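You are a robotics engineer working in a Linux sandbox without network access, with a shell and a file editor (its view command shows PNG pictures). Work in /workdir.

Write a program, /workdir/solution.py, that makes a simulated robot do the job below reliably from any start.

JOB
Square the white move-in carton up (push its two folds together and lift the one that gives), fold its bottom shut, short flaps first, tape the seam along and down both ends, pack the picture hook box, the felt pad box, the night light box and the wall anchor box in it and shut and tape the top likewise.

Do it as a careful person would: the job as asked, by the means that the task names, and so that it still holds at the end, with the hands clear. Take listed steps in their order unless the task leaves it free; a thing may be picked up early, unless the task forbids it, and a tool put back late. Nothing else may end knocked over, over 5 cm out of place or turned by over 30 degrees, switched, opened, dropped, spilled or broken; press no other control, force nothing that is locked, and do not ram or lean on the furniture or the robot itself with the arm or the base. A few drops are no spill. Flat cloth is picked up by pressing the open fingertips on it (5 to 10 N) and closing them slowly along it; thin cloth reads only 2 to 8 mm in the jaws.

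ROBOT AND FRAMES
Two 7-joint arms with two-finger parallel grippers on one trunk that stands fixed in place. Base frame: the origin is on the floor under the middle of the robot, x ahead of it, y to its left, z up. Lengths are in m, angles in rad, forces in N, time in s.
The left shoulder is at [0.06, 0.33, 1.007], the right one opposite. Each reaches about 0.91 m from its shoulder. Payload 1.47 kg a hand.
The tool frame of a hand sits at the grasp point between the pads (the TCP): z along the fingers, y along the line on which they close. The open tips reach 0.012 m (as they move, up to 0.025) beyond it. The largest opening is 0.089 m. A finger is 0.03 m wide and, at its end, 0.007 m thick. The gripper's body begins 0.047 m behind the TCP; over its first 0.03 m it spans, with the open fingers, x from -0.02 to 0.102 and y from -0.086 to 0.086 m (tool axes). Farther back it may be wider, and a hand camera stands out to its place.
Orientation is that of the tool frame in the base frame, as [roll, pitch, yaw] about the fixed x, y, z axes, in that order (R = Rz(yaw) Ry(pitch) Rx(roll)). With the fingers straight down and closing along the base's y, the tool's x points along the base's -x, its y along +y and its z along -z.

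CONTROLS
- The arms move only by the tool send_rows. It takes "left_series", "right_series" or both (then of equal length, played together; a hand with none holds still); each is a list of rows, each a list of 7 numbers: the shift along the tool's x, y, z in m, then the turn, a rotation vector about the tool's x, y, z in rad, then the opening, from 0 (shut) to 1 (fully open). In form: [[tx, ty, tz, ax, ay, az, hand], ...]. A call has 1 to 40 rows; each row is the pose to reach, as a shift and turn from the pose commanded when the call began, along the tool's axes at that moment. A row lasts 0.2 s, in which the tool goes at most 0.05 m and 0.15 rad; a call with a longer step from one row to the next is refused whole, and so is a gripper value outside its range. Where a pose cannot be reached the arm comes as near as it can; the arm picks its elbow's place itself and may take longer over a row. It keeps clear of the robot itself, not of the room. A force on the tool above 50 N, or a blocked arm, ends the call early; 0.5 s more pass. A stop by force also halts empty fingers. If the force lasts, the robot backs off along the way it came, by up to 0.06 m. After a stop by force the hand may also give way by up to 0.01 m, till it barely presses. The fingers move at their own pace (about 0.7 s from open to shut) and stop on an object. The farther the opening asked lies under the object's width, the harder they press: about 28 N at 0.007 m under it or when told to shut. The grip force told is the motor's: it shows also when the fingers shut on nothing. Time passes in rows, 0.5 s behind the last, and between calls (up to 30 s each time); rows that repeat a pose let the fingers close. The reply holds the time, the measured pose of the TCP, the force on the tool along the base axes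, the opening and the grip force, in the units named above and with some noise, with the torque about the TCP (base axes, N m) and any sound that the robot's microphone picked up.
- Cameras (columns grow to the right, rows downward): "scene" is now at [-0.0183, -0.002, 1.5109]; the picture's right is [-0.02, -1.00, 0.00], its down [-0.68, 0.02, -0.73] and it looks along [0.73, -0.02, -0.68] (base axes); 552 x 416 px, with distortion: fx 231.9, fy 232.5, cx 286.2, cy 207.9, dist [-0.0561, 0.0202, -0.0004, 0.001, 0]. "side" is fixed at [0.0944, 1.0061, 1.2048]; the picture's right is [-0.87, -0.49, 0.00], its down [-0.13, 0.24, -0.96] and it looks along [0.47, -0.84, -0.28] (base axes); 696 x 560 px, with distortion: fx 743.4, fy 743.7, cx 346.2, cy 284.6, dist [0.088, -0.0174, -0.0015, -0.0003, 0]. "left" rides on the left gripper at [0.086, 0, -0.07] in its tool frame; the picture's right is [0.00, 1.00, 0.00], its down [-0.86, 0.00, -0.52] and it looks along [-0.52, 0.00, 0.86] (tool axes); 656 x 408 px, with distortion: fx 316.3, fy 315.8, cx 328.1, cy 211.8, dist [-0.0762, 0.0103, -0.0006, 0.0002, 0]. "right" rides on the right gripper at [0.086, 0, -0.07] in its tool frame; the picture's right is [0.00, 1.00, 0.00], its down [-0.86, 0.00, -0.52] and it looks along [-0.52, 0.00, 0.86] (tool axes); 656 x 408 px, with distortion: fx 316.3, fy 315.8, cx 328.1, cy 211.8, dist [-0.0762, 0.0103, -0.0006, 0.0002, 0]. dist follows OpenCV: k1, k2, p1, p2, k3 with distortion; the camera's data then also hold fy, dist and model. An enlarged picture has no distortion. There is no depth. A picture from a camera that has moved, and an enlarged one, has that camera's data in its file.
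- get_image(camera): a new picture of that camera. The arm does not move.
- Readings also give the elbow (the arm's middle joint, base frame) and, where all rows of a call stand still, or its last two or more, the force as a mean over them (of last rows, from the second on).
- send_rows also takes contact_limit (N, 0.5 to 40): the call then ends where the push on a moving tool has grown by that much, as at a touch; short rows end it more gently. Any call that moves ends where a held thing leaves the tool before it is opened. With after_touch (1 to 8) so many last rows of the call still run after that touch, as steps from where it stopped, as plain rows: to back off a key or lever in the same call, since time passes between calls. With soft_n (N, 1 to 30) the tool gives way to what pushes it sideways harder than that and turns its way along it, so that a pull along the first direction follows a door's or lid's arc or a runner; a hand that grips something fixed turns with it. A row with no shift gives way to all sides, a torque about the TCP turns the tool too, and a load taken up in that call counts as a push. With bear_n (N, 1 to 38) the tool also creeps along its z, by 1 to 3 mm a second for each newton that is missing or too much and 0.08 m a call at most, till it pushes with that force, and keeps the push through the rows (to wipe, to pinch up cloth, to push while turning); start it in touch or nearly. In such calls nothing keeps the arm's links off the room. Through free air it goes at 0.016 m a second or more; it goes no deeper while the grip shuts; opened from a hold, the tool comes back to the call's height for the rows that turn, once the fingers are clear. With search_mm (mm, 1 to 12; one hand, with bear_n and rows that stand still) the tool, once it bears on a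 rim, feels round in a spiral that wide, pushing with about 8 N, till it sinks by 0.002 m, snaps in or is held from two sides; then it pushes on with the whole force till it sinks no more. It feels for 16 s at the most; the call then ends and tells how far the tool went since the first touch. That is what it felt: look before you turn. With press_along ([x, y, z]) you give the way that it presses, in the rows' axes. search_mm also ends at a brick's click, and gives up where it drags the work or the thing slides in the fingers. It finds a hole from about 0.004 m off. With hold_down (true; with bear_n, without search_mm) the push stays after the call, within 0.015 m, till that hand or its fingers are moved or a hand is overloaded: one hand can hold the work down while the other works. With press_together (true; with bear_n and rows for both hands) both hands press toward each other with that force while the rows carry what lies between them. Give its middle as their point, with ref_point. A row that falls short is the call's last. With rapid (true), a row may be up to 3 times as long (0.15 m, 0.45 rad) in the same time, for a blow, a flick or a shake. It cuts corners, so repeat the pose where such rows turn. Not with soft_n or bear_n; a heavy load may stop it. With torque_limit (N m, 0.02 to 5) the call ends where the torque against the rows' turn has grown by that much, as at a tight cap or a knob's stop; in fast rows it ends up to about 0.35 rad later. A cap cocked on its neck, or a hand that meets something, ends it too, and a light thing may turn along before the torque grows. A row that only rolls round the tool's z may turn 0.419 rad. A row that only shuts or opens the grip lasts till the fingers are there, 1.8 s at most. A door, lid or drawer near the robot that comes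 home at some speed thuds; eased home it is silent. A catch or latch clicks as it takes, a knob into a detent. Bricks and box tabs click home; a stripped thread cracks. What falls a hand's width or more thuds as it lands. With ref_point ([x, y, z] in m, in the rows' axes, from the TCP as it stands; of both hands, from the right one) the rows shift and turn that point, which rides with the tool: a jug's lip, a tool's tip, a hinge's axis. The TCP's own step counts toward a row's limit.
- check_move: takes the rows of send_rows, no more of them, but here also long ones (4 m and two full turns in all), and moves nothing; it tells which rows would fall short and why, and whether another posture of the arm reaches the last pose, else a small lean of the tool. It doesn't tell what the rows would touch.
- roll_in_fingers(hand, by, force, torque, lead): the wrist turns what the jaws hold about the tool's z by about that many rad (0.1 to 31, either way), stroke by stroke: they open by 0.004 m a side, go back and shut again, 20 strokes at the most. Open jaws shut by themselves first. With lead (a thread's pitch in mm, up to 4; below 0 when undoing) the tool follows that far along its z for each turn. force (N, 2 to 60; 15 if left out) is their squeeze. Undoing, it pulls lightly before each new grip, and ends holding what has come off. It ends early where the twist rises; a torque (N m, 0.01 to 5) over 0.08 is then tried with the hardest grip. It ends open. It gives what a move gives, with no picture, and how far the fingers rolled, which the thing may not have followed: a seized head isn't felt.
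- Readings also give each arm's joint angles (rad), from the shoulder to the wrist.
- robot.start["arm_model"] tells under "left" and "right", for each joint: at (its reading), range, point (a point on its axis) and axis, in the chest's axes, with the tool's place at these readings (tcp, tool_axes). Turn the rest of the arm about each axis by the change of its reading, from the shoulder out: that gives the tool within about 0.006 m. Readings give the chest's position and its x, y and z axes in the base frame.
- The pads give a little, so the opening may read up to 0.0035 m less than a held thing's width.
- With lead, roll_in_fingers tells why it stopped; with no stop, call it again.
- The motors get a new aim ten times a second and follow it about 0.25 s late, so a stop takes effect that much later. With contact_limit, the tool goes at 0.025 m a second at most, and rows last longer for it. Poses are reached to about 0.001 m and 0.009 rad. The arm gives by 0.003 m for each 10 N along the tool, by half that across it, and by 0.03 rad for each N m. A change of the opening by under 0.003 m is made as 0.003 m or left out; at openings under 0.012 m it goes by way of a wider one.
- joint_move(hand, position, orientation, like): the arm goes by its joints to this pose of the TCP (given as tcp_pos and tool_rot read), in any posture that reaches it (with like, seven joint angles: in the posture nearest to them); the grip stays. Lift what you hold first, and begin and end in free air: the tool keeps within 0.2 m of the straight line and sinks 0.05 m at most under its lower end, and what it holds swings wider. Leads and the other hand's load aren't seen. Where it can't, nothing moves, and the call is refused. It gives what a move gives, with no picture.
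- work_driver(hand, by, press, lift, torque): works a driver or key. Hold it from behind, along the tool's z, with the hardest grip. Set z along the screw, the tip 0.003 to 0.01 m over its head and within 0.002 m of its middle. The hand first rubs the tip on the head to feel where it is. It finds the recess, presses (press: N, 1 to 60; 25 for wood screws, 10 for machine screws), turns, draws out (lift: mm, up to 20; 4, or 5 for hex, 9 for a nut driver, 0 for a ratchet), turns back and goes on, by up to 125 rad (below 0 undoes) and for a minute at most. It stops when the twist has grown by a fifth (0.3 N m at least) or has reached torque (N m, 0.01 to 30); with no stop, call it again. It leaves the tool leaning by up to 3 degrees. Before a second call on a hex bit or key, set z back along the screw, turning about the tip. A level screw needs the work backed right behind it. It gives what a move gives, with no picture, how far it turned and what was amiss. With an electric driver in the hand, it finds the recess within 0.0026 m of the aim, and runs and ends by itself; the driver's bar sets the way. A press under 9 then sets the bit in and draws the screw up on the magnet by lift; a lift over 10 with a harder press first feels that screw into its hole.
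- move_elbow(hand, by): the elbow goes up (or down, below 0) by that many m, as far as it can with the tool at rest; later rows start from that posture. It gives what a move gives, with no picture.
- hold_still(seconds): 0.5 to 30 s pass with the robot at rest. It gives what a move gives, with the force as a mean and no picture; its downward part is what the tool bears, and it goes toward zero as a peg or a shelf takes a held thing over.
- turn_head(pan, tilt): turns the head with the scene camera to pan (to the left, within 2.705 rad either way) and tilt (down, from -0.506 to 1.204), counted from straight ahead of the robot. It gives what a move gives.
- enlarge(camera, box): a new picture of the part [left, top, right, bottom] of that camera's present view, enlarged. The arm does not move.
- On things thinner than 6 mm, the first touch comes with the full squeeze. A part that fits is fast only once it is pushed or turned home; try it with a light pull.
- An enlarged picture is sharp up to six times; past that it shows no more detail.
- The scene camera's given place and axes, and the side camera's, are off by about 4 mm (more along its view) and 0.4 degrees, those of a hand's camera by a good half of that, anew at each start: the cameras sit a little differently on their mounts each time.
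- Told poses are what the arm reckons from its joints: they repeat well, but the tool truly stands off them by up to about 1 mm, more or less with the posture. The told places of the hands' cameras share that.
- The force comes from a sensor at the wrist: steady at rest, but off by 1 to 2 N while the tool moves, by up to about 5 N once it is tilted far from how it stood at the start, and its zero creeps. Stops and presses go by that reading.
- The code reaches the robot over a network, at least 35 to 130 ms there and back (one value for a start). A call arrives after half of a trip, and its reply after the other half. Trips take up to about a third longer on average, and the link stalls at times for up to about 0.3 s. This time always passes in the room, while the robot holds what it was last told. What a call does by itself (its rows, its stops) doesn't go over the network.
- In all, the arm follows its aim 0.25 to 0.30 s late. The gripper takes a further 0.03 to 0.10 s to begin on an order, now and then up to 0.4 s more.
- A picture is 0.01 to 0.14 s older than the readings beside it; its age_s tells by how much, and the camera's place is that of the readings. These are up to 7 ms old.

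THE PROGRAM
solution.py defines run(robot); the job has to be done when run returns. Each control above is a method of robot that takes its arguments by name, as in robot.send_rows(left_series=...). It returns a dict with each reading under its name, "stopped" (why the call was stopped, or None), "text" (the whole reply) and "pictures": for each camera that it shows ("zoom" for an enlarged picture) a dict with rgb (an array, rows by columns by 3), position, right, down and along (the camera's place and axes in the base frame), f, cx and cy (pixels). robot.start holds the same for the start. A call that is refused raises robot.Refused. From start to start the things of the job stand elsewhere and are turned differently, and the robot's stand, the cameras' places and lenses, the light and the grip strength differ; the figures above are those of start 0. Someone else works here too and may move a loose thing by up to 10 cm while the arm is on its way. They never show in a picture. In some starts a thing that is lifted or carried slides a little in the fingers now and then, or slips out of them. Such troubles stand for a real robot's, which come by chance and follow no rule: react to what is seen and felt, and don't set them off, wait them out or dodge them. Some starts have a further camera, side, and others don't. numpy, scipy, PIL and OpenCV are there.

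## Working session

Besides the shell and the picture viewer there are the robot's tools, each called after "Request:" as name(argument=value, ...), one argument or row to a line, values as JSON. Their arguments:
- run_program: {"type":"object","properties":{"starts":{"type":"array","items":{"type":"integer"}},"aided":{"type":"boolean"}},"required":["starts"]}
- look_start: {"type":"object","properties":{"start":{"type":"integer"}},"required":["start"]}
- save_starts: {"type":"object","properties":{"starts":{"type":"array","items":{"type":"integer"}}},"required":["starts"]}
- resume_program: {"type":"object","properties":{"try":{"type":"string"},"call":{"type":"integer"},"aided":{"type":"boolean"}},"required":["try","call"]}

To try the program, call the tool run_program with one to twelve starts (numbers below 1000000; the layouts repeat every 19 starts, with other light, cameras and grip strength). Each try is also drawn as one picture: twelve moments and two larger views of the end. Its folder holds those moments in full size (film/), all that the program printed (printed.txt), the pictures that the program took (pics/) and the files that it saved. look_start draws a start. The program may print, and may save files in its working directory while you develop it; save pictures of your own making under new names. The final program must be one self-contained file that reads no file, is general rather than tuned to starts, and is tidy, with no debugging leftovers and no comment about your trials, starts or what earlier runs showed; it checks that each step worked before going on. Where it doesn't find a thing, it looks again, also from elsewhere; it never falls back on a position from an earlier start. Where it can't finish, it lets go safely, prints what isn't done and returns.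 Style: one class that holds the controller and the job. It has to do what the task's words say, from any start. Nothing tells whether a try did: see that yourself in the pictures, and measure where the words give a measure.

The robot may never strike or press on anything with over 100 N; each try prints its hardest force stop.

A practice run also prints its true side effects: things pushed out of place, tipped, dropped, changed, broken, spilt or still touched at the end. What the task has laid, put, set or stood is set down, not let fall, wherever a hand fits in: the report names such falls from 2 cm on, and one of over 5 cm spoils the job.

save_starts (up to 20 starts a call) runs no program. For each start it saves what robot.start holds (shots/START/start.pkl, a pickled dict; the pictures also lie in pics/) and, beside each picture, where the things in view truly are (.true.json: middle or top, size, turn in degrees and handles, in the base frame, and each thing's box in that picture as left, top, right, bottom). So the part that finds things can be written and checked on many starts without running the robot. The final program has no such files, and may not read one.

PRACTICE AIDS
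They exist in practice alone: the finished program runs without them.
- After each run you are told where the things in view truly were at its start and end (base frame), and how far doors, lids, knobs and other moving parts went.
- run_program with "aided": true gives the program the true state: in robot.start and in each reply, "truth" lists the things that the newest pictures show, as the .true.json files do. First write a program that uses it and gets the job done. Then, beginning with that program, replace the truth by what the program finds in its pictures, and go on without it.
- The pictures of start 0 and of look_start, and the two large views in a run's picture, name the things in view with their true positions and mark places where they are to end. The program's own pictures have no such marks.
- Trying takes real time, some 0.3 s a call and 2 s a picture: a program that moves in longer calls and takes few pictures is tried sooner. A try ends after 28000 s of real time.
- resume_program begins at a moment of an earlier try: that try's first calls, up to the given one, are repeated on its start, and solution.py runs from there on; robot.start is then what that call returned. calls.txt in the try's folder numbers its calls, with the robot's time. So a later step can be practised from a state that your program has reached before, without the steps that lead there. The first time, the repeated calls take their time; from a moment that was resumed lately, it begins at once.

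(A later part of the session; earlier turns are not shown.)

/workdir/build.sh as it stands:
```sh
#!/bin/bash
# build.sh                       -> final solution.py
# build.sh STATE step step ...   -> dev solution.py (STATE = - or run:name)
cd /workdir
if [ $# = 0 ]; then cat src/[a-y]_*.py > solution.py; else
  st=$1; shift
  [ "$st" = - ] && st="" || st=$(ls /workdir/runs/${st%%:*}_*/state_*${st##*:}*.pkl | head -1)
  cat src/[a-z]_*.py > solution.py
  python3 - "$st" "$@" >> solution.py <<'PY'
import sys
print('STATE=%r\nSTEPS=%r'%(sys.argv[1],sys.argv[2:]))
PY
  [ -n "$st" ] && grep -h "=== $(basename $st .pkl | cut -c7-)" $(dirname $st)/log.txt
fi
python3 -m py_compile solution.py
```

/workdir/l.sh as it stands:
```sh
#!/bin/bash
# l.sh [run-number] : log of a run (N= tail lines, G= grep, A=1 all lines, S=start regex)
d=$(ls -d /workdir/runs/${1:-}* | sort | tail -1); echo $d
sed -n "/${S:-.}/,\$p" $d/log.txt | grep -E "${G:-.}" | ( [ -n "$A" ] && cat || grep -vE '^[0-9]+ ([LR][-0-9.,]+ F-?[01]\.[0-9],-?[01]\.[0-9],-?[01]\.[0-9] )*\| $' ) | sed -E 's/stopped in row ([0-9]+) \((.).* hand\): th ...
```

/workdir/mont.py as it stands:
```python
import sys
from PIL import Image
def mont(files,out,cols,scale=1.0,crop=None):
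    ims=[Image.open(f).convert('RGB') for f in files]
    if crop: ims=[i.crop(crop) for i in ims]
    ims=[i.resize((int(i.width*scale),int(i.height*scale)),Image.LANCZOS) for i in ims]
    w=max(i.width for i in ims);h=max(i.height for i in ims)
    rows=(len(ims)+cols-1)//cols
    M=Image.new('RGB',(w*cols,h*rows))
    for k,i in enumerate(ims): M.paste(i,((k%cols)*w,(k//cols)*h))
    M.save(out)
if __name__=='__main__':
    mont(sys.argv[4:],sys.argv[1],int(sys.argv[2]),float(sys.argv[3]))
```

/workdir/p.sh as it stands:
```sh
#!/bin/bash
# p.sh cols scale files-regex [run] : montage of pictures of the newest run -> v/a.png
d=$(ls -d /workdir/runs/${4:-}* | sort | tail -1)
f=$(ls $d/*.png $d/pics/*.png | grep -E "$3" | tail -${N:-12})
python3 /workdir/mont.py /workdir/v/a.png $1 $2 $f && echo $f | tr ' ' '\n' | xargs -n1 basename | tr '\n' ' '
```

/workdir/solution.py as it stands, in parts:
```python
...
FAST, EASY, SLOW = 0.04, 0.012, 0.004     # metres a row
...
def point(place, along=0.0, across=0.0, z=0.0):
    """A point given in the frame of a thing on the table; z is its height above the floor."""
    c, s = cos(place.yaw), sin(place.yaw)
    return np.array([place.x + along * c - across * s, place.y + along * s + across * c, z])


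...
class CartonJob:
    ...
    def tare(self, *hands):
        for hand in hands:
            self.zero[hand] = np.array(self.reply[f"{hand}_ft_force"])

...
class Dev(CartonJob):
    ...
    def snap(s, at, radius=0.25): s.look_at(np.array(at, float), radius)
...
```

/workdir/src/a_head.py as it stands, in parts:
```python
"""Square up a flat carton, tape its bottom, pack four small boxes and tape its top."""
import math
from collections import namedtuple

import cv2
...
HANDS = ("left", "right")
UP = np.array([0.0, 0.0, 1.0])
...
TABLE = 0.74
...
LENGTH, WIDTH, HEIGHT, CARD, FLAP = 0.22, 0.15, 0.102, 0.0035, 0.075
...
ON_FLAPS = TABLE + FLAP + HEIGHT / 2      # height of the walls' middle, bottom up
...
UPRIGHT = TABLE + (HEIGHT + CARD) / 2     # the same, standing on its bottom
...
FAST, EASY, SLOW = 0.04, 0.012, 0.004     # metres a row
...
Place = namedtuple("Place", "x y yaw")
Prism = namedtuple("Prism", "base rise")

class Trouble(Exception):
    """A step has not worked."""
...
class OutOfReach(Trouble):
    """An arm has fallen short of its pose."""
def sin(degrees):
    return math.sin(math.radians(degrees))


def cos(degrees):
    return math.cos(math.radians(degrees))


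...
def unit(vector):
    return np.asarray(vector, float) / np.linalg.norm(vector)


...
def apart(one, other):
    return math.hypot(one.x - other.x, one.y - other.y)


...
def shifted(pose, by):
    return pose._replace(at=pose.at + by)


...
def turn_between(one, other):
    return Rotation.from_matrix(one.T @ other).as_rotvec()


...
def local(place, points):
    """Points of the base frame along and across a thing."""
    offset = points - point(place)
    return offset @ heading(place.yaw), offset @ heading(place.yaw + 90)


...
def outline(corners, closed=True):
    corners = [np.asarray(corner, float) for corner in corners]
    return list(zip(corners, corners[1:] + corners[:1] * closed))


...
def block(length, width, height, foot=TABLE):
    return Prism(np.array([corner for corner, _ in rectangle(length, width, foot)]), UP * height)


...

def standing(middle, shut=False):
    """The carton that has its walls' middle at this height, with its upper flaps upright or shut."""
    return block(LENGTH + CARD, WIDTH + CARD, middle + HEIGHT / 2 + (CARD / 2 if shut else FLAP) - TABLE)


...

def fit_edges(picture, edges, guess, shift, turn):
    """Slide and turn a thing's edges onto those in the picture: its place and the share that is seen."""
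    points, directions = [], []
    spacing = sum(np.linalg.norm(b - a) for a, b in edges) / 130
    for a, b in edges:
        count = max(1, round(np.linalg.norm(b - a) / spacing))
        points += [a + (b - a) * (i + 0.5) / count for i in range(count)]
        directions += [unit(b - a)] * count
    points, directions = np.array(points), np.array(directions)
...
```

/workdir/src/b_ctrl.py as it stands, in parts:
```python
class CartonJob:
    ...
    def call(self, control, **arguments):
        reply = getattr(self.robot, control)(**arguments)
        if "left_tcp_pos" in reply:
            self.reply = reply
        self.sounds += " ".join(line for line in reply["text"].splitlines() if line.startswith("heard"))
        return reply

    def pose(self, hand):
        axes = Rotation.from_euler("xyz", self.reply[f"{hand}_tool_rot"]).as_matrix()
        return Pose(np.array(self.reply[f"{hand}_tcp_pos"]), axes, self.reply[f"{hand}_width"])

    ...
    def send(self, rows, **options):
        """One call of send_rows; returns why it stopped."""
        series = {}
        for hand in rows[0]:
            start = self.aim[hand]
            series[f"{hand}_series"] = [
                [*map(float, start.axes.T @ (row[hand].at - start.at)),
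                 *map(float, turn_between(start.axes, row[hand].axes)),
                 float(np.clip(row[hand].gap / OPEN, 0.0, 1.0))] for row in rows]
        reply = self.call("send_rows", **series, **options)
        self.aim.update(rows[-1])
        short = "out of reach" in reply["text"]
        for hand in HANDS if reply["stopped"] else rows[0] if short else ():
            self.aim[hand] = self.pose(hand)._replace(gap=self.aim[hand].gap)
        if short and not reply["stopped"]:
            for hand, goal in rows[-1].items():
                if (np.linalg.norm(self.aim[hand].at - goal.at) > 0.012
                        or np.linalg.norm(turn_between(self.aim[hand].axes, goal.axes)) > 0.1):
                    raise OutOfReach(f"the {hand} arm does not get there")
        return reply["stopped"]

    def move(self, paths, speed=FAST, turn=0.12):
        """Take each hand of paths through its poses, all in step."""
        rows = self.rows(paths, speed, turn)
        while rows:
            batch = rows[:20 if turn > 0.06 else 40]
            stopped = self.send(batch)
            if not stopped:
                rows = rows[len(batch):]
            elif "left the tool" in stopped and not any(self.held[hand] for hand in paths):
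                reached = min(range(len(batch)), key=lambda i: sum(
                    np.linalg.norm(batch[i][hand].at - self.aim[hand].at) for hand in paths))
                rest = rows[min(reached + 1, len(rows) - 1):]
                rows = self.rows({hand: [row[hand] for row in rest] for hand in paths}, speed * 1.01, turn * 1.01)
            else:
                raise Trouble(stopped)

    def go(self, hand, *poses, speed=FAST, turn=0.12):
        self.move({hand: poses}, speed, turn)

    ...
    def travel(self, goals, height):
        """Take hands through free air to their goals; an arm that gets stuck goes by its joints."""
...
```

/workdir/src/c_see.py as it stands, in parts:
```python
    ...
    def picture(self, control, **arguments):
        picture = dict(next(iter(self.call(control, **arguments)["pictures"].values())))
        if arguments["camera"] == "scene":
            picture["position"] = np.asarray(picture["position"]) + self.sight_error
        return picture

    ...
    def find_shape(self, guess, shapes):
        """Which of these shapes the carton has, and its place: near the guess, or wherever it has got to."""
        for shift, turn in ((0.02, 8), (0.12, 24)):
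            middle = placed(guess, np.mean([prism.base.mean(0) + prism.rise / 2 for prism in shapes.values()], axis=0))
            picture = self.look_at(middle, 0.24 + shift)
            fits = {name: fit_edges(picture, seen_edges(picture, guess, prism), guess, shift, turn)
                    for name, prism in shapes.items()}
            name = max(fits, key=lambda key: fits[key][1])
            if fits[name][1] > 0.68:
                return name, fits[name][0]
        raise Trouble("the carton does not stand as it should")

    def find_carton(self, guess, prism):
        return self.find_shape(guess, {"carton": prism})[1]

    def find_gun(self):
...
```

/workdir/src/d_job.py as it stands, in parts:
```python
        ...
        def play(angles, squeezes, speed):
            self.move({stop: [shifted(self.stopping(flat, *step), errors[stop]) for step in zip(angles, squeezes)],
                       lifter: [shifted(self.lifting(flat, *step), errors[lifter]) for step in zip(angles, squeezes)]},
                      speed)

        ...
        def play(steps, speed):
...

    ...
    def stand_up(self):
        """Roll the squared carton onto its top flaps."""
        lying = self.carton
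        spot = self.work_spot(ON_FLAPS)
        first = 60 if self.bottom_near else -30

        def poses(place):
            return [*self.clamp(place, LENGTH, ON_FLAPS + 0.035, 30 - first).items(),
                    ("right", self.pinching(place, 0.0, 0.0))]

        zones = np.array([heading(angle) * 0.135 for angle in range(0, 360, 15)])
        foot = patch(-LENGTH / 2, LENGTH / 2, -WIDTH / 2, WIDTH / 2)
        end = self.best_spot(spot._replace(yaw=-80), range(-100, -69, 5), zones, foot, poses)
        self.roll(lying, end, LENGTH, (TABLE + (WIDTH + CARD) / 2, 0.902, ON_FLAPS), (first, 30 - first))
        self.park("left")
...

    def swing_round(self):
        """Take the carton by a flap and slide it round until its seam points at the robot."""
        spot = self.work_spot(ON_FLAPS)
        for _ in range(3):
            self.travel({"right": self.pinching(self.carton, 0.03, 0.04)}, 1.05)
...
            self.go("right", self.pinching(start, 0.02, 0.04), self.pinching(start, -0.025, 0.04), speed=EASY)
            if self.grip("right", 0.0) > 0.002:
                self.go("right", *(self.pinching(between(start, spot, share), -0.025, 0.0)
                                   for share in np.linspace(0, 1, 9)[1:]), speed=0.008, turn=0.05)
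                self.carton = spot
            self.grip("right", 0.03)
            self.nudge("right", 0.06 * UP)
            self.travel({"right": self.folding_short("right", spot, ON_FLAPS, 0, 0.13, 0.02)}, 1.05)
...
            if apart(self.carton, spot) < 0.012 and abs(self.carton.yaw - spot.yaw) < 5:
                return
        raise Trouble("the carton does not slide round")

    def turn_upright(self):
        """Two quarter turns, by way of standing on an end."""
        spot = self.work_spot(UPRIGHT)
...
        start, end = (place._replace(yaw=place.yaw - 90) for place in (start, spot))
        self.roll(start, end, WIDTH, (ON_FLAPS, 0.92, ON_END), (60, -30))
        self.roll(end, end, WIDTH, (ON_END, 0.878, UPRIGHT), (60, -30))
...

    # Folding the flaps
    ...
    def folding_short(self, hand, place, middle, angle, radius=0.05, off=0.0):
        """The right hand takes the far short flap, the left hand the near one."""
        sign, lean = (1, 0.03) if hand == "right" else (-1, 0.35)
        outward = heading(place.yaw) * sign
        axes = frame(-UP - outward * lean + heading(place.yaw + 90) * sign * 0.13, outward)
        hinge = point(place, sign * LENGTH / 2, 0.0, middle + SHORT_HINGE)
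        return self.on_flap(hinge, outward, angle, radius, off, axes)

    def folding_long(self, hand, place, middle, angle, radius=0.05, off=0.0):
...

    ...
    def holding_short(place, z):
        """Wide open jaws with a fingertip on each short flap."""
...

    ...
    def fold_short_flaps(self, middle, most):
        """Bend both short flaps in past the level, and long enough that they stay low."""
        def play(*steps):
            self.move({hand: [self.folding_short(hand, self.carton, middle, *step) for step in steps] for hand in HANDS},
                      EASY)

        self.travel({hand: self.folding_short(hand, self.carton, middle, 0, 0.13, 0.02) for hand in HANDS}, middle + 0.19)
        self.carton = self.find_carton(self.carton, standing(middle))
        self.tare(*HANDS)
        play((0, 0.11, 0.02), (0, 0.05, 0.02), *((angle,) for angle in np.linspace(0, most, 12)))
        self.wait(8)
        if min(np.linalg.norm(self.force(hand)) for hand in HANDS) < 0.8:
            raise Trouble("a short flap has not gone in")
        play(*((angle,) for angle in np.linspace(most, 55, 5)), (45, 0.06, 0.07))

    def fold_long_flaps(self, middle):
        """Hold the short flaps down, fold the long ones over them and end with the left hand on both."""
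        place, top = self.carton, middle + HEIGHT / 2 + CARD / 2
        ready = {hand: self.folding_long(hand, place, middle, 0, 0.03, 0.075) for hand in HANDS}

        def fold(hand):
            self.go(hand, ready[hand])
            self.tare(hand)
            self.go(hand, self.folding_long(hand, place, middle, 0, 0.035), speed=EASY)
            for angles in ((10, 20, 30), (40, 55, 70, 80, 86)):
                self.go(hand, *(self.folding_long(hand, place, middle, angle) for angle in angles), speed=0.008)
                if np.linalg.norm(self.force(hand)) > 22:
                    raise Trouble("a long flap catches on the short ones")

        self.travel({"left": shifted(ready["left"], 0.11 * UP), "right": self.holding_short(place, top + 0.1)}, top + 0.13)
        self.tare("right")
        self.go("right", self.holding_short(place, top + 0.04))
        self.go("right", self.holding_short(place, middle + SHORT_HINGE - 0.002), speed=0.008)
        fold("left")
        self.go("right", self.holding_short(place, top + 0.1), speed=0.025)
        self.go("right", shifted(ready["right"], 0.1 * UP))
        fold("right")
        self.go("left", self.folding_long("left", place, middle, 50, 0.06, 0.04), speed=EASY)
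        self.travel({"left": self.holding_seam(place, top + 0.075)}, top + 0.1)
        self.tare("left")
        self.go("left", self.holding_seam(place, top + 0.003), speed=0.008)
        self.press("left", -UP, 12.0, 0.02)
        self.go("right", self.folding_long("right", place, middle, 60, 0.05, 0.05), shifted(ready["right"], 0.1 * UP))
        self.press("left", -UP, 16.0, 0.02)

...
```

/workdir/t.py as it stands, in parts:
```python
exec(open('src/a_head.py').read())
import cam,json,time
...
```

Request:
resume_program(
  try="029_start0",
  call=26,
  aided=true,
)

```text
start 0: the program ran to its end; ended at 137 s after 46 calls; force stops 0; side effects: none; picture: runs/030_start0/film.png
truly, at the start (base frame, m): white move-in carton middle [0.69, -0.23, 0.742], turned -90.0 degrees; picture hook box middle [0.805, 0.281, 0.766], turned -172.0 degrees; white move-in carton inside top [0.645, -0.23, 0.818], turned -90.0 degrees; felt pad box middle [0.69, 0.264, 0.763], turned -172.0 degrees; night light box middle [0.82, 0.182, 0.768], turned -172.0 degrees; wall anchor box middle [0.705, 0.165, 0.765], turned -172.0 degrees; white move-in carton left bottom flap middle [0.605, -0.195, 0.748], turned to 0.0 degrees (shut 90.0, open 0.0); white move-in carton front bottom flap middle [0.601, -0.23, 0.742], turned to 0.0 degrees (shut 90.0, open 0.0); white move-in carton back bottom flap middle [0.601, -0.38, 0.751], turned to 0.0 degrees (shut 90.0, open 0.0); white move-in carton right bottom flap middle [0.605, -0.415, 0.744], turned to -0.0 degrees (shut 90.0, open 0.0); white move-in carton left wall middle [0.69, -0.195, 0.748], turned to 2.0 degrees (shut 90.0, open 0.0); white move-in carton back wall middle [0.69, -0.38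, 0.751], turned to 178.0 degrees (shut 90.0, open 0.0); white move-in carton left top flap middle [0.775, -0.195, 0.748], turned to 0.0 degrees (shut 90.0, open 0.0); white move-in carton front top flap middle [0.779, -0.23, 0.742], turned to 0.0 degrees (shut 90.0, open 0.0); white move-in carton back top flap middle [0.779, -0.38, 0.751], turned to 0.0 degrees (shut 90.0, open 0.0); spares board middle [0.755, 0.223, 0.744], turned -172.0 degrees
truly, at the end (base frame, m): white move-in carton middle [0.59, -0.199, 0.866], turned -26.0 degrees; picture hook box middle [0.805, 0.281, 0.766], turned -172.0 degrees; white move-in carton inside top [0.624, -0.13, 0.911], turned -26.0 degrees; felt pad box middle [0.69, 0.264, 0.763], turned -172.0 degrees; night light box middle [0.82, 0.182, 0.768], turned -172.0 degrees; wall anchor box middle [0.705, 0.165, 0.765], turned -172.0 degrees; white move-in carton right bottom flap middle [0.735, -0.186, 0.951], turned to -0.0 degrees (shut 90.0, open 0.0); white move-in carton left bottom flap middle [0.535, -0.087, 0.951], turned to -0.0 degrees (shut 90.0, open 0.0); white move-in carton front bottom flap middle [0.59, -0.199, 0.955], turned to 0.1 degrees (shut 90.0, open 0.0); white move-in carton back bottom flap middle [0.681, -0.074, 0.955], turned to -0.0 degrees (shut 90.0, open 0.0); white move-in carton right wall middle [0.736, -0.186, 0.866], turned to 79.8 degrees (shut 90.0, open 0.0); white move-in carton left wall middle [0.535, -0.087, 0.866], turned to 79.8 degrees (shut 90.0, open 0.0); white move-in carton back wall middle [0.681, -0.074, 0.866], turned to 100.2 degrees (shut 90.0, open 0.0); white move-in carton right top flap middle [0.735, -0.186, 0.782], turned to -0.0 degrees (shut 90.0, open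 0.0); white move-in carton left top flap middle [0.535, -0.087, 0.782], turned to -0.0 degrees (shut 90.0, open 0.0); white move-in carton front top flap middle [0.59, -0.199, 0.778], turned to -0.1 degrees (shut 90.0, open 0.0)
truly, parts that move: white move-in carton left bottom flap turns from 90 (shut) to 0 (open) degrees: 0 at the start, 0 to 0 on the way, -0 at the end; white move-in carton front bottom flap turns from 90 (shut) to 0 (open) degrees: 0 at the start, 0 to 0.2 on the way, 0.1 at the end; white move-in carton back bottom flap turns from 90 (shut) to 0 (open) degrees: 0 at the start, 0 to 0 on the way, -0 at the end; white move-in carton right bottom flap turns from 90 (shut) to 0 (open) degrees: -0 at the start, -0 to -0 on the way, -0 at the end; white move-in carton left wall turns from 90 (shut) to 0 (open) degrees: 2 at the start, 2 to 132.9 on the way, 79.8 at the end; white move-in carton back wall turns from 90 (shut) to 0 (open) degrees: 178 at the start, 47.1 to 178 on the way, 100.2 at the end; white move-in carton left top flap turns from 90 (shut) to 0 (open) degrees: 0 at the start, 0 to 0 on the way, -0 at the end; white move-in carton front top flap turns from 90 (shut) to 0 (open) degrees: 0 at the start, -0.1 to 1.4 on the way, -0.1 at the end
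```

```bash
cd /workdir && ./l.sh
```

```text
/workdir/runs/030_start0
=== 0_square_up call 26 t=37 carton (0.6831,-0.2775,-90.4)
27 L0.661,-0.062,0.935 F0.2,0.2,0.1 R0.663,-0.459,0.949 F0.5,1.0,-0.2 | C=0.687,-0.205,0.742/-91/0 lw=2 pad=0.690,0.264,0.763/-172/0 ligh=0.820,0.182,0.768/-172/0 hook=0.805,0.281,0.766/-172/0 gun=0.719,-0.575,0.769/0/0 anch=0.705
  fit 1 (0.6831,-0.2775,-90.4) -> (0.6831,-0.2775,-90.4) seen 1.00 0.2s
30 L0.666,-0.065,0.765 F-0.4,0.1,-0.3 TOUCH | 
32 R0.662,-0.460,0.773 F-0.1,0.2,-0.4 TOUCH | 
34 L0.666,-0.082,0.765 F0.7,-6.4,-1.7 R0.661,-0.445,0.779 F-0.1,6.0,0.5 w0.0512 | C=0.687,-0.204,0.742/-91/0
35 L0.666,-0.082,0.765 F0.9,-6.6,-1.6 R0.662,-0.444,0.801 F-0.4,6.1,0.1 w0.0512 | C=0.687,-0.204,0.748/-91/3
36 L0.666,-0.082,0.765 F0.9,-7.4,-1.9 R0.662,-0.441,0.825 F-0.4,9.0,-0.4 w0.0516 | C=0.687,-0.203,0.755/-91/7
37 L0.667,-0.077,0.765 F0.8,-9.3,-2.0 R0.662,-0.430,0.858 F-0.7,12.5,-2.1 w0.0520 | C=0.687,-0.197,0.765/-91/12
38 L0.666,-0.077,0.768 F0.4,-6.7,1.5 R0.663,-0.389,0.891 F0.1,7.2,-5.1 w0.0512 | C=0.687,-0.203,0.744/-91/1 lw=53
39 L0.667,-0.073,0.780 F0.2,-6.1,1.2 R0.664,-0.340,0.912 F-0.4,4.1,-8.4 w0.0524 | C=0.688,-0.205,0.754/-91/6 lw=83
40 L0.664,-0.063,0.797 F-0.1,-0.6,-0.2 R0.664,-0.281,0.909 F0.4,1.5,-1.7 LEFT-TOOL r | C=0.687,-0.206,0.742/-90/0 lw=99 boar=0.755,0.223,0.744/-172/0
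41 L0.664,-0.058,0.796 F-0.2,-0.8,1.2 R0.664,-0.269,0.906 F0.8,0.5,-5.8 w0.0504 | C=0.687,-0.205,0.742/-90/0 lw=104
42 L0.665,0.101,0.958 F0.1,0.0,0.0 R0.665,-0.223,0.881 F-0.7,-1.2,-4.2 | lw=126
43 L0.665,0.141,0.998 F-0.1,0.2,0.0 R0.664,-0.214,0.871 F-1.1,-0.9,-2.4 | lw=133
45 R0.663,-0.331,0.954 F0.1,0.2,-0.1 | C=0.687,-0.209,0.742/-90/0 lw=88
  fit 2 (0.6831,-0.2775,-90.4) -> (0.6641,-0.2995,-96.6) seen 0.37 0.2s
  fit 3 (0.6831,-0.2775,-90.4) -> (0.6821,-0.2770,-90.4) seen 0.38 0.2s
  fit 4 (0.6831,-0.2775,-90.4) -> (0.6811,-0.2770,-90.8) seen 0.38 0.2s
  fit 5 (0.6831,-0.2775,-90.4) -> (0.6821,-0.2765,-90.2) seen 0.33 0.2s
  fit 6 (0.6831,-0.2775,-90.4) -> (0.7036,-0.2765,-90.6) seen 0.45 0.2s
  fit 7 (0.6831,-0.2775,-90.4) -> (0.6911,-0.2505,-90.7) seen 0.54 0.2s
  fit 8 (0.6831,-0.2775,-90.4) -> (0.6831,-0.2755,-90.2) seen 0.88 0.2s
=== 1_stand_up call 47 t=83 carton (0.6834,-0.2057,-90.2)
  spot (0.5600,-0.1600,-22.0) -> (0.6200,-0.1300,-26.0) room 0.150 foot 0.010 reach [0.17  0.127 0.007 0.076 0.019 0.017 0.143 0.079 0.056 0.067 0.007 0.136]
  spot (0.6200,-0.1300,-80.0) -> (0.6200,-0.1300,-95.0) room 0.121 foot 0.038 reach [0.089 0.041 0.126]
50 L0.688,-0.069,0.832 F0.0,-10.4,-1.9 R0.671,-0.342,0.823 F0.1,10.5,0.5 | C=0.689,-0.207,0.742/-91/0 lw=90
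51 L0.644,-0.005,0.915 F-0.6,-11.5,0.0 R0.625,-0.277,0.914 F1.2,10.8,-0.8 | C=0.562,-0.135,0.877/-94/75 lw=88
52 L0.635,0.008,0.915 F-1.2,-11.7,-0.2 R0.617,-0.265,0.913 F1.4,11.5,-0.6 | C=0.548,-0.121,0.895/-94/89
53 L0.636,0.008,0.889 F-1.1,-11.7,-0.1 R0.617,-0.265,0.886 F1.5,11.3,-0.5 | C=0.549,-0.121,0.869/-94/90
54 L0.633,0.030,0.881 F-0.2,0.3,-0.3 R0.613,-0.288,0.877 F0.6,-0.8,-1.1 | C=0.547,-0.122,0.866/-94/90 ktf=-1
55 L0.635,0.045,1.051 F0.0,0.3,-0.5 R0.605,-0.302,1.050 F0.6,-0.5,-1.1 | ftf=1
  fit 9 (0.6200,-0.1300,-95.0) -> (0.6245,-0.1265,-94.0) seen 0.92 0.1s
=== 2_swing_round call 57 t=110 carton (0.6245,-0.1265,-94.0)
  spot (0.5600,-0.1600,-22.0) -> (0.6200,-0.1300,-26.0) room 0.150 foot 0.010 reach [0.17  0.127 0.007 0.076 0.019 0.017 0.143 0.079 0.056 0.067 0.007 0.136]
58 R0.550,-0.120,1.045 F-0.3,-2.2,-1.0 | 
  fit 10 (0.6245,-0.1265,-94.0) -> (0.6230,-0.1265,-96.0) seen 0.93 0.2s
60 R0.549,-0.118,0.990 F-0.1,-2.1,-1.0 | 
61 R0.549,-0.118,0.990 F0.0,-2.4,-0.9 w0.0036 | C=0.548,-0.122,0.867/-96/90
62 R0.588,-0.197,0.990 F-0.3,-2.3,-1.3 w0.0036 | C=0.591,-0.198,0.866/-26/90 ftf=0 lw=80
63 R0.588,-0.196,0.991 F0.0,-2.2,-0.7 | C=0.590,-0.199,0.866/-26/90
64 R0.587,-0.197,1.050 F-0.4,-2.2,-0.6 | 
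65 R0.692,-0.208,1.067 F0.1,-1.8,-0.8 | ktf=1
  fit 11 (0.6200,-0.1300,-26.0) -> (0.6295,-0.1310,-26.5) seen 0.78 0.2s
=== 3_fold_short_flaps call 66 t=127 carton (0.6295,-0.1310,-26.5)
  fit 12 (0.6295,-0.1310,-26.5) -> (0.6265,-0.1305,-26.2) seen 0.67 0.2s
  fit 13 (0.6295,-0.1310,-26.5) -> (0.6295,-0.1303,-26.2) seen 0.73 0.4s
71 L0.494,-0.060,1.057 F-0.2,0.2,-0.2 R0.717,-0.205,1.058 F-0.4,-0.6,0.2 right hand out of reach, approached as far as the arm can: row 3 (row 3: the arm is stretched; short by 0.004 m and 0.0 rad) | 
File "solution.py", line 944, in fold_short_flaps File "solution.py", line 938, in play File "solution.py", line 426, in move File "solution.py", line 418, in send <run_path>.OutOfReach: the left arm does not get there
=== fail call 71 t=137 carton (0.6295,-0.1303,-26.2)
```

```bash
cd /workdir && ./p.sh 3 1 'fit_0(08|09|12)'
```

```text
fit_008.png fit_009.png fit_012.png 
```

View /workdir/v/a.png

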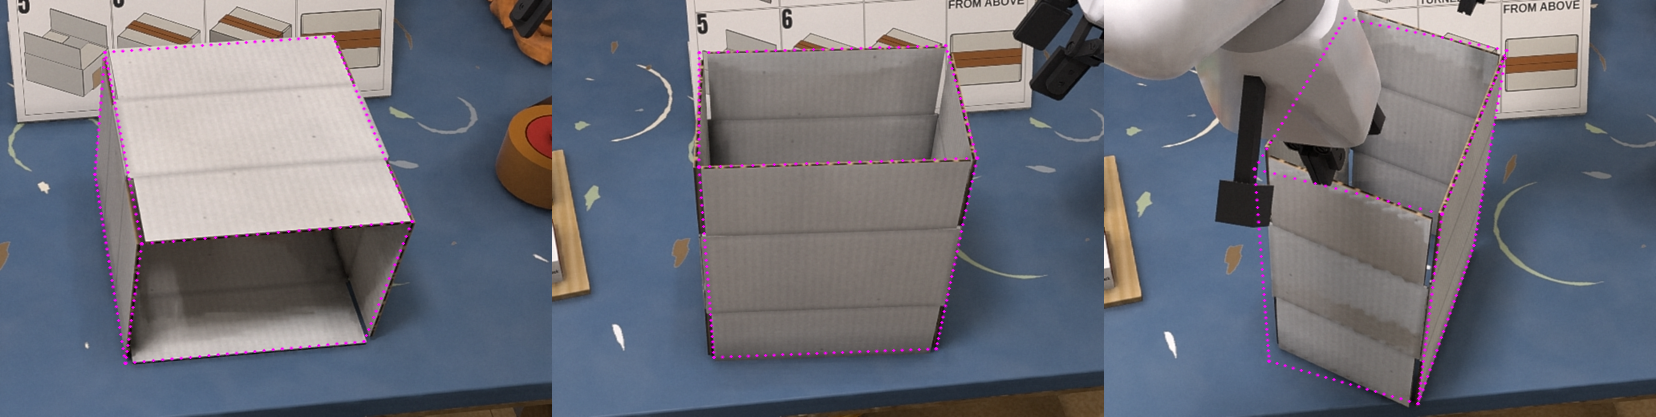

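```bash
cd /workdir && python3 - <<'EOF'
s=open('src/a_head.py').read()
s=s.replace('''Prism = namedtuple("Prism", "base rise")''','''Shape = namedtuple("Shape", "base rise flaps", defaults=((),))''')
s=s.replace('return Prism(','return Shape(')
a=s.index('def standing('); b=s.index('def fit_edges')
s=s[:a]+'''def standing(middle, long=None, short=None, shear=0):
    """The carton with its walls' middle at this height and those upper flaps that have an angle."""
    base, rise, _ = block(LENGTH + CARD, WIDTH + CARD, middle + HEIGHT / 2 - TABLE)
    base[:, 0] += base[:, 1] * sin(shear)
    flaps = [(a, b, FLAP * (UP * cos(angle) - unit((a + b) * [1, 1, 0]) * sin(angle)))
             for (a, b), angle in zip(outline(base + rise), (long, short, long, short)) if angle is not None]
    return Shape(base, rise, flaps)


def seen_edges(picture, place, shape):
    """The edges of those faces of a prism that look toward the camera, and the outlines of its flaps."""
    def keyed(lines):
        return {tuple(np.round(a + b, 4)): (a, b) for a, b in lines}

    base, rise, flaps = shape
    eye = np.array([*local(place, np.asarray(picture["position"])), picture["position"][2]])
    edges = {}
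    for face in [base, base + rise] + [np.array([a, b, b + rise, a + rise]) for a, b in outline(base)]:
        normal = unit(np.cross(face[1] - face[0], face[2] - face[1]))
        normal *= np.sign(normal @ (face.mean(0) - base.mean(0) - rise / 2))
        if normal @ unit(eye - face.mean(0)) > 0.08:
            edges.update(keyed(outline(face)))
    for a, b, flap in flaps:
        edges.pop(*keyed([(a, b)]), None)
        edges.update(keyed(outline([a, a + flap, b + flap, b], closed=False)))
    return list(edges.values())


'''+s[b:]
open('src/a_head.py','w').write(s)

s=open('src/c_see.py').read()
s=s.replace("prism.base.mean(0) + prism.rise / 2 for prism in","shape.base.mean(0) + shape.rise / 2 for shape in").replace("seen_edges(picture, guess, prism), guess, shift, turn)\n                    for name, prism in","seen_edges(picture, guess, shape), guess, shift, turn)\n                    for name, shape in")
s=s.replace('''    def find_carton(self, guess, prism):
        return self.find_shape(guess, {"carton": prism})[1]
''','''    def find_carton(self, middle, longs=(None,), short=None, shears=(0,)):
        """Look where the standing carton is now."""
        shapes = {(long, shear): standing(middle, long, short, shear) for long in longs for shear in shears}
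        self.carton = self.find_shape(self.carton, shapes)[1]
        return self.carton

    def find_open_tube(self):
        return self.find_carton(ON_FLAPS, (0,), 0, (-12, -8, -4, 0, 4, 8, 12))
''').replace("fits[name][1] > 0.68","fits[name][1] > 0.6")
open('src/c_see.py','w').write(s)

s=open('src/b_ctrl.py').read()
a=s.index('        reply = self.call("send_rows"'); b=s.index('    def go(self')
s=s[:a]+'''        reply = self.call("send_rows", **series, **options)
        self.aim.update(rows[-1])
        reason = reply["stopped"] or next((line for line in reply["text"].splitlines() if "out of reach" in line), None)
        if reason:
            for hand in HANDS if reply["stopped"] else rows[0]:
                self.aim[hand] = self.pose(hand)._replace(gap=self.aim[hand].gap)
        return reason

    def move(self, paths, speed=FAST, turn=0.12):
        """Take each hand of paths through its poses, all in step."""
        rows = self.rows(paths, speed, turn)
        while rows:
            batch = rows[:min(40, int(2.8 / turn))]
            reason = self.send(batch)
            if not reason:
                rows = rows[len(batch):]
                continue
            done = int(re.search(r"row (\\d+)", reason + " row 1").group(1))
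            if "out of reach" in reason:
                if any(np.linalg.norm(self.aim[hand].at - goal.at) > 0.012
                       or np.linalg.norm(turn_between(self.aim[hand].axes, goal.axes)) > 0.06
                       for hand, goal in batch[done - 1].items()):
                    raise OutOfReach(reason)
            elif "left the tool" in reason and not any(self.held.values()):
                done = min(done, len(rows) - 1)
            else:
                raise Trouble(reason)
            rows = self.rows({hand: [row[hand] for row in rows[done:]] for hand in paths}, speed * 1.01, turn * 1.01)

'''+s[b:]
s=s.replace('''        """One call of send_rows; returns why it stopped."""''','''        """One call of send_rows; returns why it ended early, if it did."""''')
open('src/b_ctrl.py','w').write(s)
s=open('src/a_head.py').read().replace("import math\n","import math\nimport re\n")
open('src/a_head.py','w').write(s)

s=open('src/d_job.py').read()
s=s.replace("        self.carton = self.find_carton(end, standing(ON_FLAPS))\n","        self.find_open_tube()\n")
s=s.replace("start = self.carton = self.find_carton(self.carton, standing(ON_FLAPS))","start = self.find_open_tube()")
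s=s.replace("            self.carton = self.find_carton(self.carton, standing(ON_FLAPS))\n            if apart(self.carton, spot) < 0.012","            self.find_open_tube()\n            if apart(self.carton, spot) < 0.02")
s=s.replace("start = self.find_carton(self.carton, standing(ON_FLAPS, shut=True))","start = self.find_carton(ON_FLAPS)")
s=s.replace("        self.carton = self.find_carton(spot, standing(UPRIGHT))\n","        self.carton = spot\n        self.find_carton(UPRIGHT, (0,), 0)\n")
s=s.replace("        self.carton = self.find_carton(self.carton, standing(middle))\n","")
s=s.replace('''sign, lean = (1, 0.03) if hand == "right" else (-1, 0.35)''','''sign, lean = (1, np.interp(angle, [20, 80], [-0.25, 0.03])) if hand == "right" else (-1, 0.35)''')
s=s.replace("play((0, 0.11, 0.02), (0, 0.05, 0.02),","play((0, 0.095, 0.02), (0, 0.05, 0.02),")
s=s.replace("self.folding_short(hand, self.carton, middle, 0, 0.13, 0.02) for hand in HANDS}, middle + 0.19)","self.folding_short(hand, self.carton, middle, 0, 0.11, 0.02) for hand in HANDS}, middle + 0.18)")
s=s.replace('''ON_FLAPS, 0, 0.13, 0.02)}, 1.05)''','''ON_FLAPS, 0, 0.11, 0.02)}, 1.045)''')
s=s.replace('''        place, top = self.carton, middle + HEIGHT / 2 + CARD / 2
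''','''        place = self.find_carton(middle, (0,) if middle > UPRIGHT else (-35, -45, -55))
        top = middle + HEIGHT / 2 + CARD / 2
''')
s=s.replace('''        play(*((angle,) for angle in np.linspace(most, 55, 5)), (45, 0.06, 0.07))
''','''        play(*((angle,) for angle in np.linspace(most, 55, 5)), (45, 0.06, 0.07))
        self.travel({hand: shifted(self.folding_long(hand, self.carton, middle, 0, 0.03, 0.075), 0.11 * UP)
                     for hand in HANDS}, middle + 0.18)
''')
s=s.replace('''self.travel({"left": shifted(ready["left"], 0.11 * UP), "right": self.holding_short(place, top + 0.1)}, top + 0.13)''','''self.travel({"right": self.holding_short(place, top + 0.1)}, top + 0.13)''')
open('src/d_job.py','w').write(s)
EOF
./build.sh 030:3_fold j.find_open_tube\(\) 'j.fold_short_flaps(ON_FLAPS,125)' 'j.fold_long_flaps(ON_FLAPS)' 'j.snap(point(j.carton,z=.9))' take_gun
```

```text
=== 3_fold_short_flaps call 66 t=127 carton (0.6295,-0.1310,-26.5)
```

Request:
resume_program(
  try="030_start0",
  call=66,
  aided=true,
)

```text
start 0: the program ran to its end; ended at 149 s after 6 calls; force stops 0; side effects: none; picture: runs/031_start0/film.png
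truly, at the start (base frame, m): white move-in carton middle [0.69, -0.23, 0.742], turned -90.0 degrees; picture hook box middle [0.805, 0.281, 0.766], turned -172.0 degrees; white move-in carton inside top [0.645, -0.23, 0.818], turned -90.0 degrees; felt pad box middle [0.69, 0.264, 0.763], turned -172.0 degrees; night light box middle [0.82, 0.182, 0.768], turned -172.0 degrees; wall anchor box middle [0.705, 0.165, 0.765], turned -172.0 degrees; white move-in carton left bottom flap middle [0.605, -0.195, 0.748], turned to 0.0 degrees (shut 90.0, open 0.0); white move-in carton front bottom flap middle [0.601, -0.23, 0.742], turned to 0.0 degrees (shut 90.0, open 0.0); white move-in carton back bottom flap middle [0.601, -0.38, 0.751], turned to 0.0 degrees (shut 90.0, open 0.0); white move-in carton right bottom flap middle [0.605, -0.415, 0.744], turned to -0.0 degrees (shut 90.0, open 0.0); white move-in carton left wall middle [0.69, -0.195, 0.748], turned to 2.0 degrees (shut 90.0, open 0.0); white move-in carton back wall middle [0.69, -0.38, 0.751], turned to 178.0 degrees (shut 90.0, open 0.0); white move-in carton left top flap middle [0.775, -0.195, 0.748], turned to 0.0 degrees (shut 90.0, open 0.0); white move-in carton front top flap middle [0.779, -0.23, 0.742], turned to 0.0 degrees (shut 90.0, open 0.0); white move-in carton back top flap middle [0.779, -0.38, 0.751], turned to 0.0 degrees (shut 90.0, open 0.0); spares board middle [0.755, 0.223, 0.744], turned -172.0 degrees
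truly, at the end (base frame, m): white move-in carton middle [0.532, -0.171, 0.866], turned -26.0 degrees; picture hook box middle [0.805, 0.281, 0.766], turned -172.0 degrees; white move-in carton inside top [0.566, -0.102, 0.911], turned -26.0 degrees; felt pad box middle [0.69, 0.264, 0.763], turned -172.0 degrees; night light box middle [0.82, 0.182, 0.768], turned -172.0 degrees; wall anchor box middle [0.705, 0.165, 0.765], turned -172.0 degrees; white move-in carton right bottom flap middle [0.668, -0.152, 0.951], turned to 2.1 degrees (shut 90.0, open 0.0); white move-in carton right wall middle [0.67, -0.152, 0.866], turned to 86.9 degrees (shut 90.0, open 0.0); white move-in carton back bottom flap middle [0.606, -0.036, 0.955], turned to -0.0 degrees (shut 90.0, open 0.0); white move-in carton front bottom flap middle [0.532, -0.172, 0.955], turned to -0.8 degrees (shut 90.0, open 0.0); white move-in carton back wall middle [0.606, -0.036, 0.866], turned to 93.1 degrees (shut 90.0, open 0.0); white move-in carton left bottom flap middle [0.486, -0.065, 0.945], turned to 32.7 degrees (shut 90.0, open 0.0); white move-in carton left wall middle [0.468, -0.055, 0.866], turned to 86.9 degrees (shut 90.0, open 0.0); white move-in carton right top flap middle [0.67, -0.153, 0.782], turned to -0.0 degrees (shut 90.0, open 0.0); white move-in carton back top flap middle [0.606, -0.037, 0.778], turned to 0.9 degrees (shut 90.0, open 0.0); white move-in carton front top flap middle [0.532, -0.171, 0.778], turned to 0.1 degrees (shut 90.0, open 0.0)
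truly, parts that move: white move-in carton left bottom flap turns from 90 (shut) to 0 (open) degrees: 0 at the start, 0 to 32.7 on the way, 32.7 at the end; white move-in carton front bottom flap turns from 90 (shut) to 0 (open) degrees: 0 at the start, -0.8 to 0.2 on the way, -0.8 at the end; white move-in carton back bottom flap turns from 90 (shut) to 0 (open) degrees: 0 at the start, 0 to 0 on the way, -0 at the end; white move-in carton right bottom flap turns from 90 (shut) to 0 (open) degrees: -0 at the start, -0 to 2.1 on the way, 2.1 at the end; white move-in carton left wall turns from 90 (shut) to 0 (open) degrees: 2 at the start, 2 to 132.9 on the way, 86.9 at the end; white move-in carton back wall turns from 90 (shut) to 0 (open) degrees: 178 at the start, 47.1 to 178 on the way, 93.1 at the end; white move-in carton left top flap turns from 90 (shut) to 0 (open) degrees: 0 at the start, 0 to 0 on the way, -0 at the end; white move-in carton front top flap turns from 90 (shut) to 0 (open) degrees: 0 at the start, -0.1 to 1.4 on the way, 0.1 at the end
```

```bash
cd /workdir && ./l.sh
```

```text
/workdir/runs/031_start0
=== 0_find_open_tube call 66 t=127 carton (0.6295,-0.1310,-26.5)
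67 enlarge | C=0.590,-0.199,0.866/-26/90 ktf=1 lw=80 pad=0.690,0.264,0.763/-172/0 ligh=0.820,0.182,0.768/-172/0 hook=0.805,0.281,0.766/-172/0 anch=0.705,0.165,0.765/-172/0
  fit 1 (0.6295,-0.1310,-26.5) -> (0.6145,-0.1235,-26.5) seen 0.65 0.2s
  fit 2 (0.6295,-0.1310,-26.5) -> (0.6185,-0.1255,-26.5) seen 0.66 0.2s
  fit 3 (0.6295,-0.1310,-26.5) -> (0.6215,-0.1270,-26.2) seen 0.70 0.2s
  fit 4 (0.6295,-0.1310,-26.5) -> (0.6285,-0.1305,-26.5) seen 0.77 0.2s
  fit 5 (0.6295,-0.1310,-26.5) -> (0.6275,-0.1310,-26.5) seen 0.79 0.2s
  fit 6 (0.6295,-0.1310,-26.5) -> (0.6315,-0.1340,-26.2) seen 0.95 0.2s
  fit 7 (0.6295,-0.1310,-26.5) -> (0.6315,-0.1340,-26.2) seen 0.92 0.2s
=== 1_fold_short_flaps call 67 t=127 carton (0.6315,-0.1340,-26.2)
69 L0.495,-0.065,1.045 F-0.4,0.3,-0.7 R0.755,-0.198,1.045 F0.0,-2.0,-0.5 | 
70 L0.570,-0.101,0.917 F0.2,-0.3,-0.2 R0.687,-0.165,0.916 F0.1,0.3,-0.2 | C=0.532,-0.171,0.866/-26/90 fbf=-1 lbf=33 lw=87 rbf=2
File "solution.py", line 965, in fold_short_flaps <run_path>.Trouble: a short flap has not gone in
=== fail call 71 t=149 carton (0.6315,-0.1340,-26.2)
```

```bash
cd /workdir && cat > e.py <<'EOF'
def exp(j):
    def play(*steps): j.move({h: [j.folding_short(h, j.carton, ON_FLAPS, *s) for s in steps] for h in HANDS}, EASY)
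    j.find_open_tube()
    j.travel({h: j.folding_short(h, j.carton, ON_FLAPS, 0, 0.11, 0.02) for h in HANDS}, 1.046)
    j.tare(*HANDS); play((0, 0.095, 0.02), (0, 0.05, 0.02))
    for a in (0,6,12,18,24,30,40,50):
        play((a,))
        if a in (12,30): j.snap(point(j.carton,z=.92),0.2)
EOF
sed -i 's#cat src/\[a-z\]_\*.py > solution.py#cat src/[a-z]_*.py e.py > solution.py#' build.sh
./build.sh 030:3_fold 'exp(j)'
```

```text
=== 3_fold_short_flaps call 66 t=127 carton (0.6295,-0.1310,-26.5)
```

Request:
resume_program(
  try="030_start0",
  call=66,
  aided=true,
)

```text
start 0: the program ran to its end; ended at 146 s after 14 calls; force stops 0; side effects: mk carton left bottom is still touched; mk carton right bottom is still touched; picture: runs/032_start0/film.png
truly, at the start (base frame, m): white move-in carton middle [0.69, -0.23, 0.742], turned -90.0 degrees; picture hook box middle [0.805, 0.281, 0.766], turned -172.0 degrees; white move-in carton inside top [0.645, -0.23, 0.818], turned -90.0 degrees; felt pad box middle [0.69, 0.264, 0.763], turned -172.0 degrees; night light box middle [0.82, 0.182, 0.768], turned -172.0 degrees; wall anchor box middle [0.705, 0.165, 0.765], turned -172.0 degrees; white move-in carton left bottom flap middle [0.605, -0.195, 0.748], turned to 0.0 degrees (shut 90.0, open 0.0); white move-in carton front bottom flap middle [0.601, -0.23, 0.742], turned to 0.0 degrees (shut 90.0, open 0.0); white move-in carton back bottom flap middle [0.601, -0.38, 0.751], turned to 0.0 degrees (shut 90.0, open 0.0); white move-in carton right bottom flap middle [0.605, -0.415, 0.744], turned to -0.0 degrees (shut 90.0, open 0.0); white move-in carton left wall middle [0.69, -0.195, 0.748], turned to 2.0 degrees (shut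 90.0, open 0.0); white move-in carton back wall middle [0.69, -0.38, 0.751], turned to 178.0 degrees (shut 90.0, open 0.0); white move-in carton left top flap middle [0.775, -0.195, 0.748], turned to 0.0 degrees (shut 90.0, open 0.0); white move-in carton front top flap middle [0.779, -0.23, 0.742], turned to 0.0 degrees (shut 90.0, open 0.0); white move-in carton back top flap middle [0.779, -0.38, 0.751], turned to 0.0 degrees (shut 90.0, open 0.0); spares board middle [0.755, 0.223, 0.744], turned -172.0 degrees
truly, at the end (base frame, m): white move-in carton middle [0.559, -0.185, 0.866], turned -26.0 degrees; picture hook box middle [0.805, 0.281, 0.766], turned -172.0 degrees; white move-in carton inside top [0.592, -0.116, 0.911], turned -26.0 degrees; felt pad box middle [0.69, 0.264, 0.763], turned -172.0 degrees; night light box middle [0.82, 0.182, 0.768], turned -172.0 degrees; wall anchor box middle [0.705, 0.165, 0.765], turned -172.0 degrees; white move-in carton right bottom flap middle [0.69, -0.163, 0.951], turned to 11.3 degrees (shut 90.0, open 0.0); white move-in carton left bottom flap middle [0.525, -0.086, 0.93], turned to 63.8 degrees (shut 90.0, open 0.0); white move-in carton back bottom flap middle [0.633, -0.051, 0.955], turned to -0.0 degrees (shut 90.0, open 0.0); white move-in carton front bottom flap middle [0.558, -0.186, 0.955], turned to -1.0 degrees (shut 90.0, open 0.0); white move-in carton right wall middle [0.696, -0.167, 0.866], turned to 86.7 degrees (shut 90.0, open 0.0); white move-in carton left wall middle [0.495, -0.069, 0.866], turned to 86.7 degrees (shut 90.0, open 0.0); white move-in carton back wall middle [0.633, -0.051, 0.866], turned to 93.3 degrees (shut 90.0, open 0.0); white move-in carton right top flap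 middle [0.696, -0.167, 0.782], turned to -0.0 degrees (shut 90.0, open 0.0); white move-in carton left top flap middle [0.495, -0.069, 0.782], turned to -0.0 degrees (shut 90.0, open 0.0); white move-in carton back top flap middle [0.633, -0.051, 0.778], turned to 0.8 degrees (shut 90.0, open 0.0)
truly, parts that move: white move-in carton left bottom flap turns from 90 (shut) to 0 (open) degrees: 0 at the start, 0 to 63.8 on the way, 63.8 at the end; white move-in carton front bottom flap turns from 90 (shut) to 0 (open) degrees: 0 at the start, -1 to 0.1 on the way, -1 at the end; white move-in carton back bottom flap turns from 90 (shut) to 0 (open) degrees: 0 at the start, 0 to 0 on the way, -0 at the end; white move-in carton right bottom flap turns from 90 (shut) to 0 (open) degrees: -0 at the start, -0 to 14.1 on the way, 11.3 at the end; white move-in carton left wall turns from 90 (shut) to 0 (open) degrees: 2 at the start, 2 to 86.7 on the way, 86.7 at the end; white move-in carton back wall turns from 90 (shut) to 0 (open) degrees: 178 at the start, 93.3 to 178 on the way, 93.3 at the end; white move-in carton left top flap turns from 90 (shut) to 0 (open) degrees: 0 at the start, 0 to 0 on the way, -0 at the end; white move-in carton front top flap turns from 90 (shut) to 0 (open) degrees: 0 at the start, -0.1 to 0 on the way, -0.1 at the end
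```

```bash
cd /workdir && A=1 N=12 ./l.sh; N=2 ./p.sh 2 1 zoom
```

```text
/workdir/runs/032_start0
68 L0.444,0.079,1.054 F-0.3,-0.1,-0.1 R0.738,-0.200,1.051 F0.2,-1.9,-0.7 | 
69 L0.495,-0.064,1.045 F-0.4,0.0,-0.4 R0.755,-0.197,1.046 F-0.3,-2.0,-0.4 | 
70 L0.495,-0.063,0.984 F0.1,-0.2,-0.2 R0.756,-0.198,0.986 F-0.1,-0.1,-0.3 | 
71 L0.513,-0.072,0.985 F1.7,-0.4,0.2 R0.738,-0.190,0.986 F-1.0,1.1,-0.1 | C=0.584,-0.196,0.866/-26/90 lbf=5 rbf=6
72 L0.518,-0.075,0.985 F2.8,-1.3,1.2 R0.733,-0.188,0.986 F-2.3,1.4,0.0 | C=0.586,-0.197,0.867/-27/90 lbf=7 rbf=11
73 L0.522,-0.077,0.986 F4.6,-2.2,0.0 R0.730,-0.187,0.987 F-4.2,2.0,0.8 | C=0.588,-0.201,0.870/-27/91 lbf=14 lw=84 rbf=13
75 L0.527,-0.080,0.986 F5.0,-2.5,0.3 R0.725,-0.185,0.988 F-4.7,2.4,0.2 | C=0.587,-0.201,0.872/-27/91 lbf=25 lw=86 rbf=14
76 L0.533,-0.083,0.985 F4.3,-1.7,-0.5 R0.720,-0.182,0.988 F-4.1,2.6,0.1 | C=0.583,-0.198,0.869/-26/90 lbf=35
77 L0.539,-0.086,0.985 F3.8,-1.2,-1.0 R0.716,-0.180,0.987 F-3.8,1.8,0.0 | C=0.577,-0.195,0.868/-26/90 lbf=43 rbf=13
79 L0.549,-0.089,0.981 F2.1,-1.1,-2.2 R0.707,-0.174,0.985 F-2.2,1.1,-0.4 | C=0.565,-0.188,0.867/-26/90 fbf=-1 lbf=54 rbf=10
80 L0.556,-0.094,0.974 F1.6,-0.6,-1.6 R0.701,-0.171,0.981 F-2.8,1.8,-3.1 | C=0.559,-0.185,0.866/-26/90 lbf=64 lw=87 rbf=11
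=== end call 80 t=146 carton (0.6315,-0.1340,-26.2)
098_zoom.png 102_zoom.png 
```

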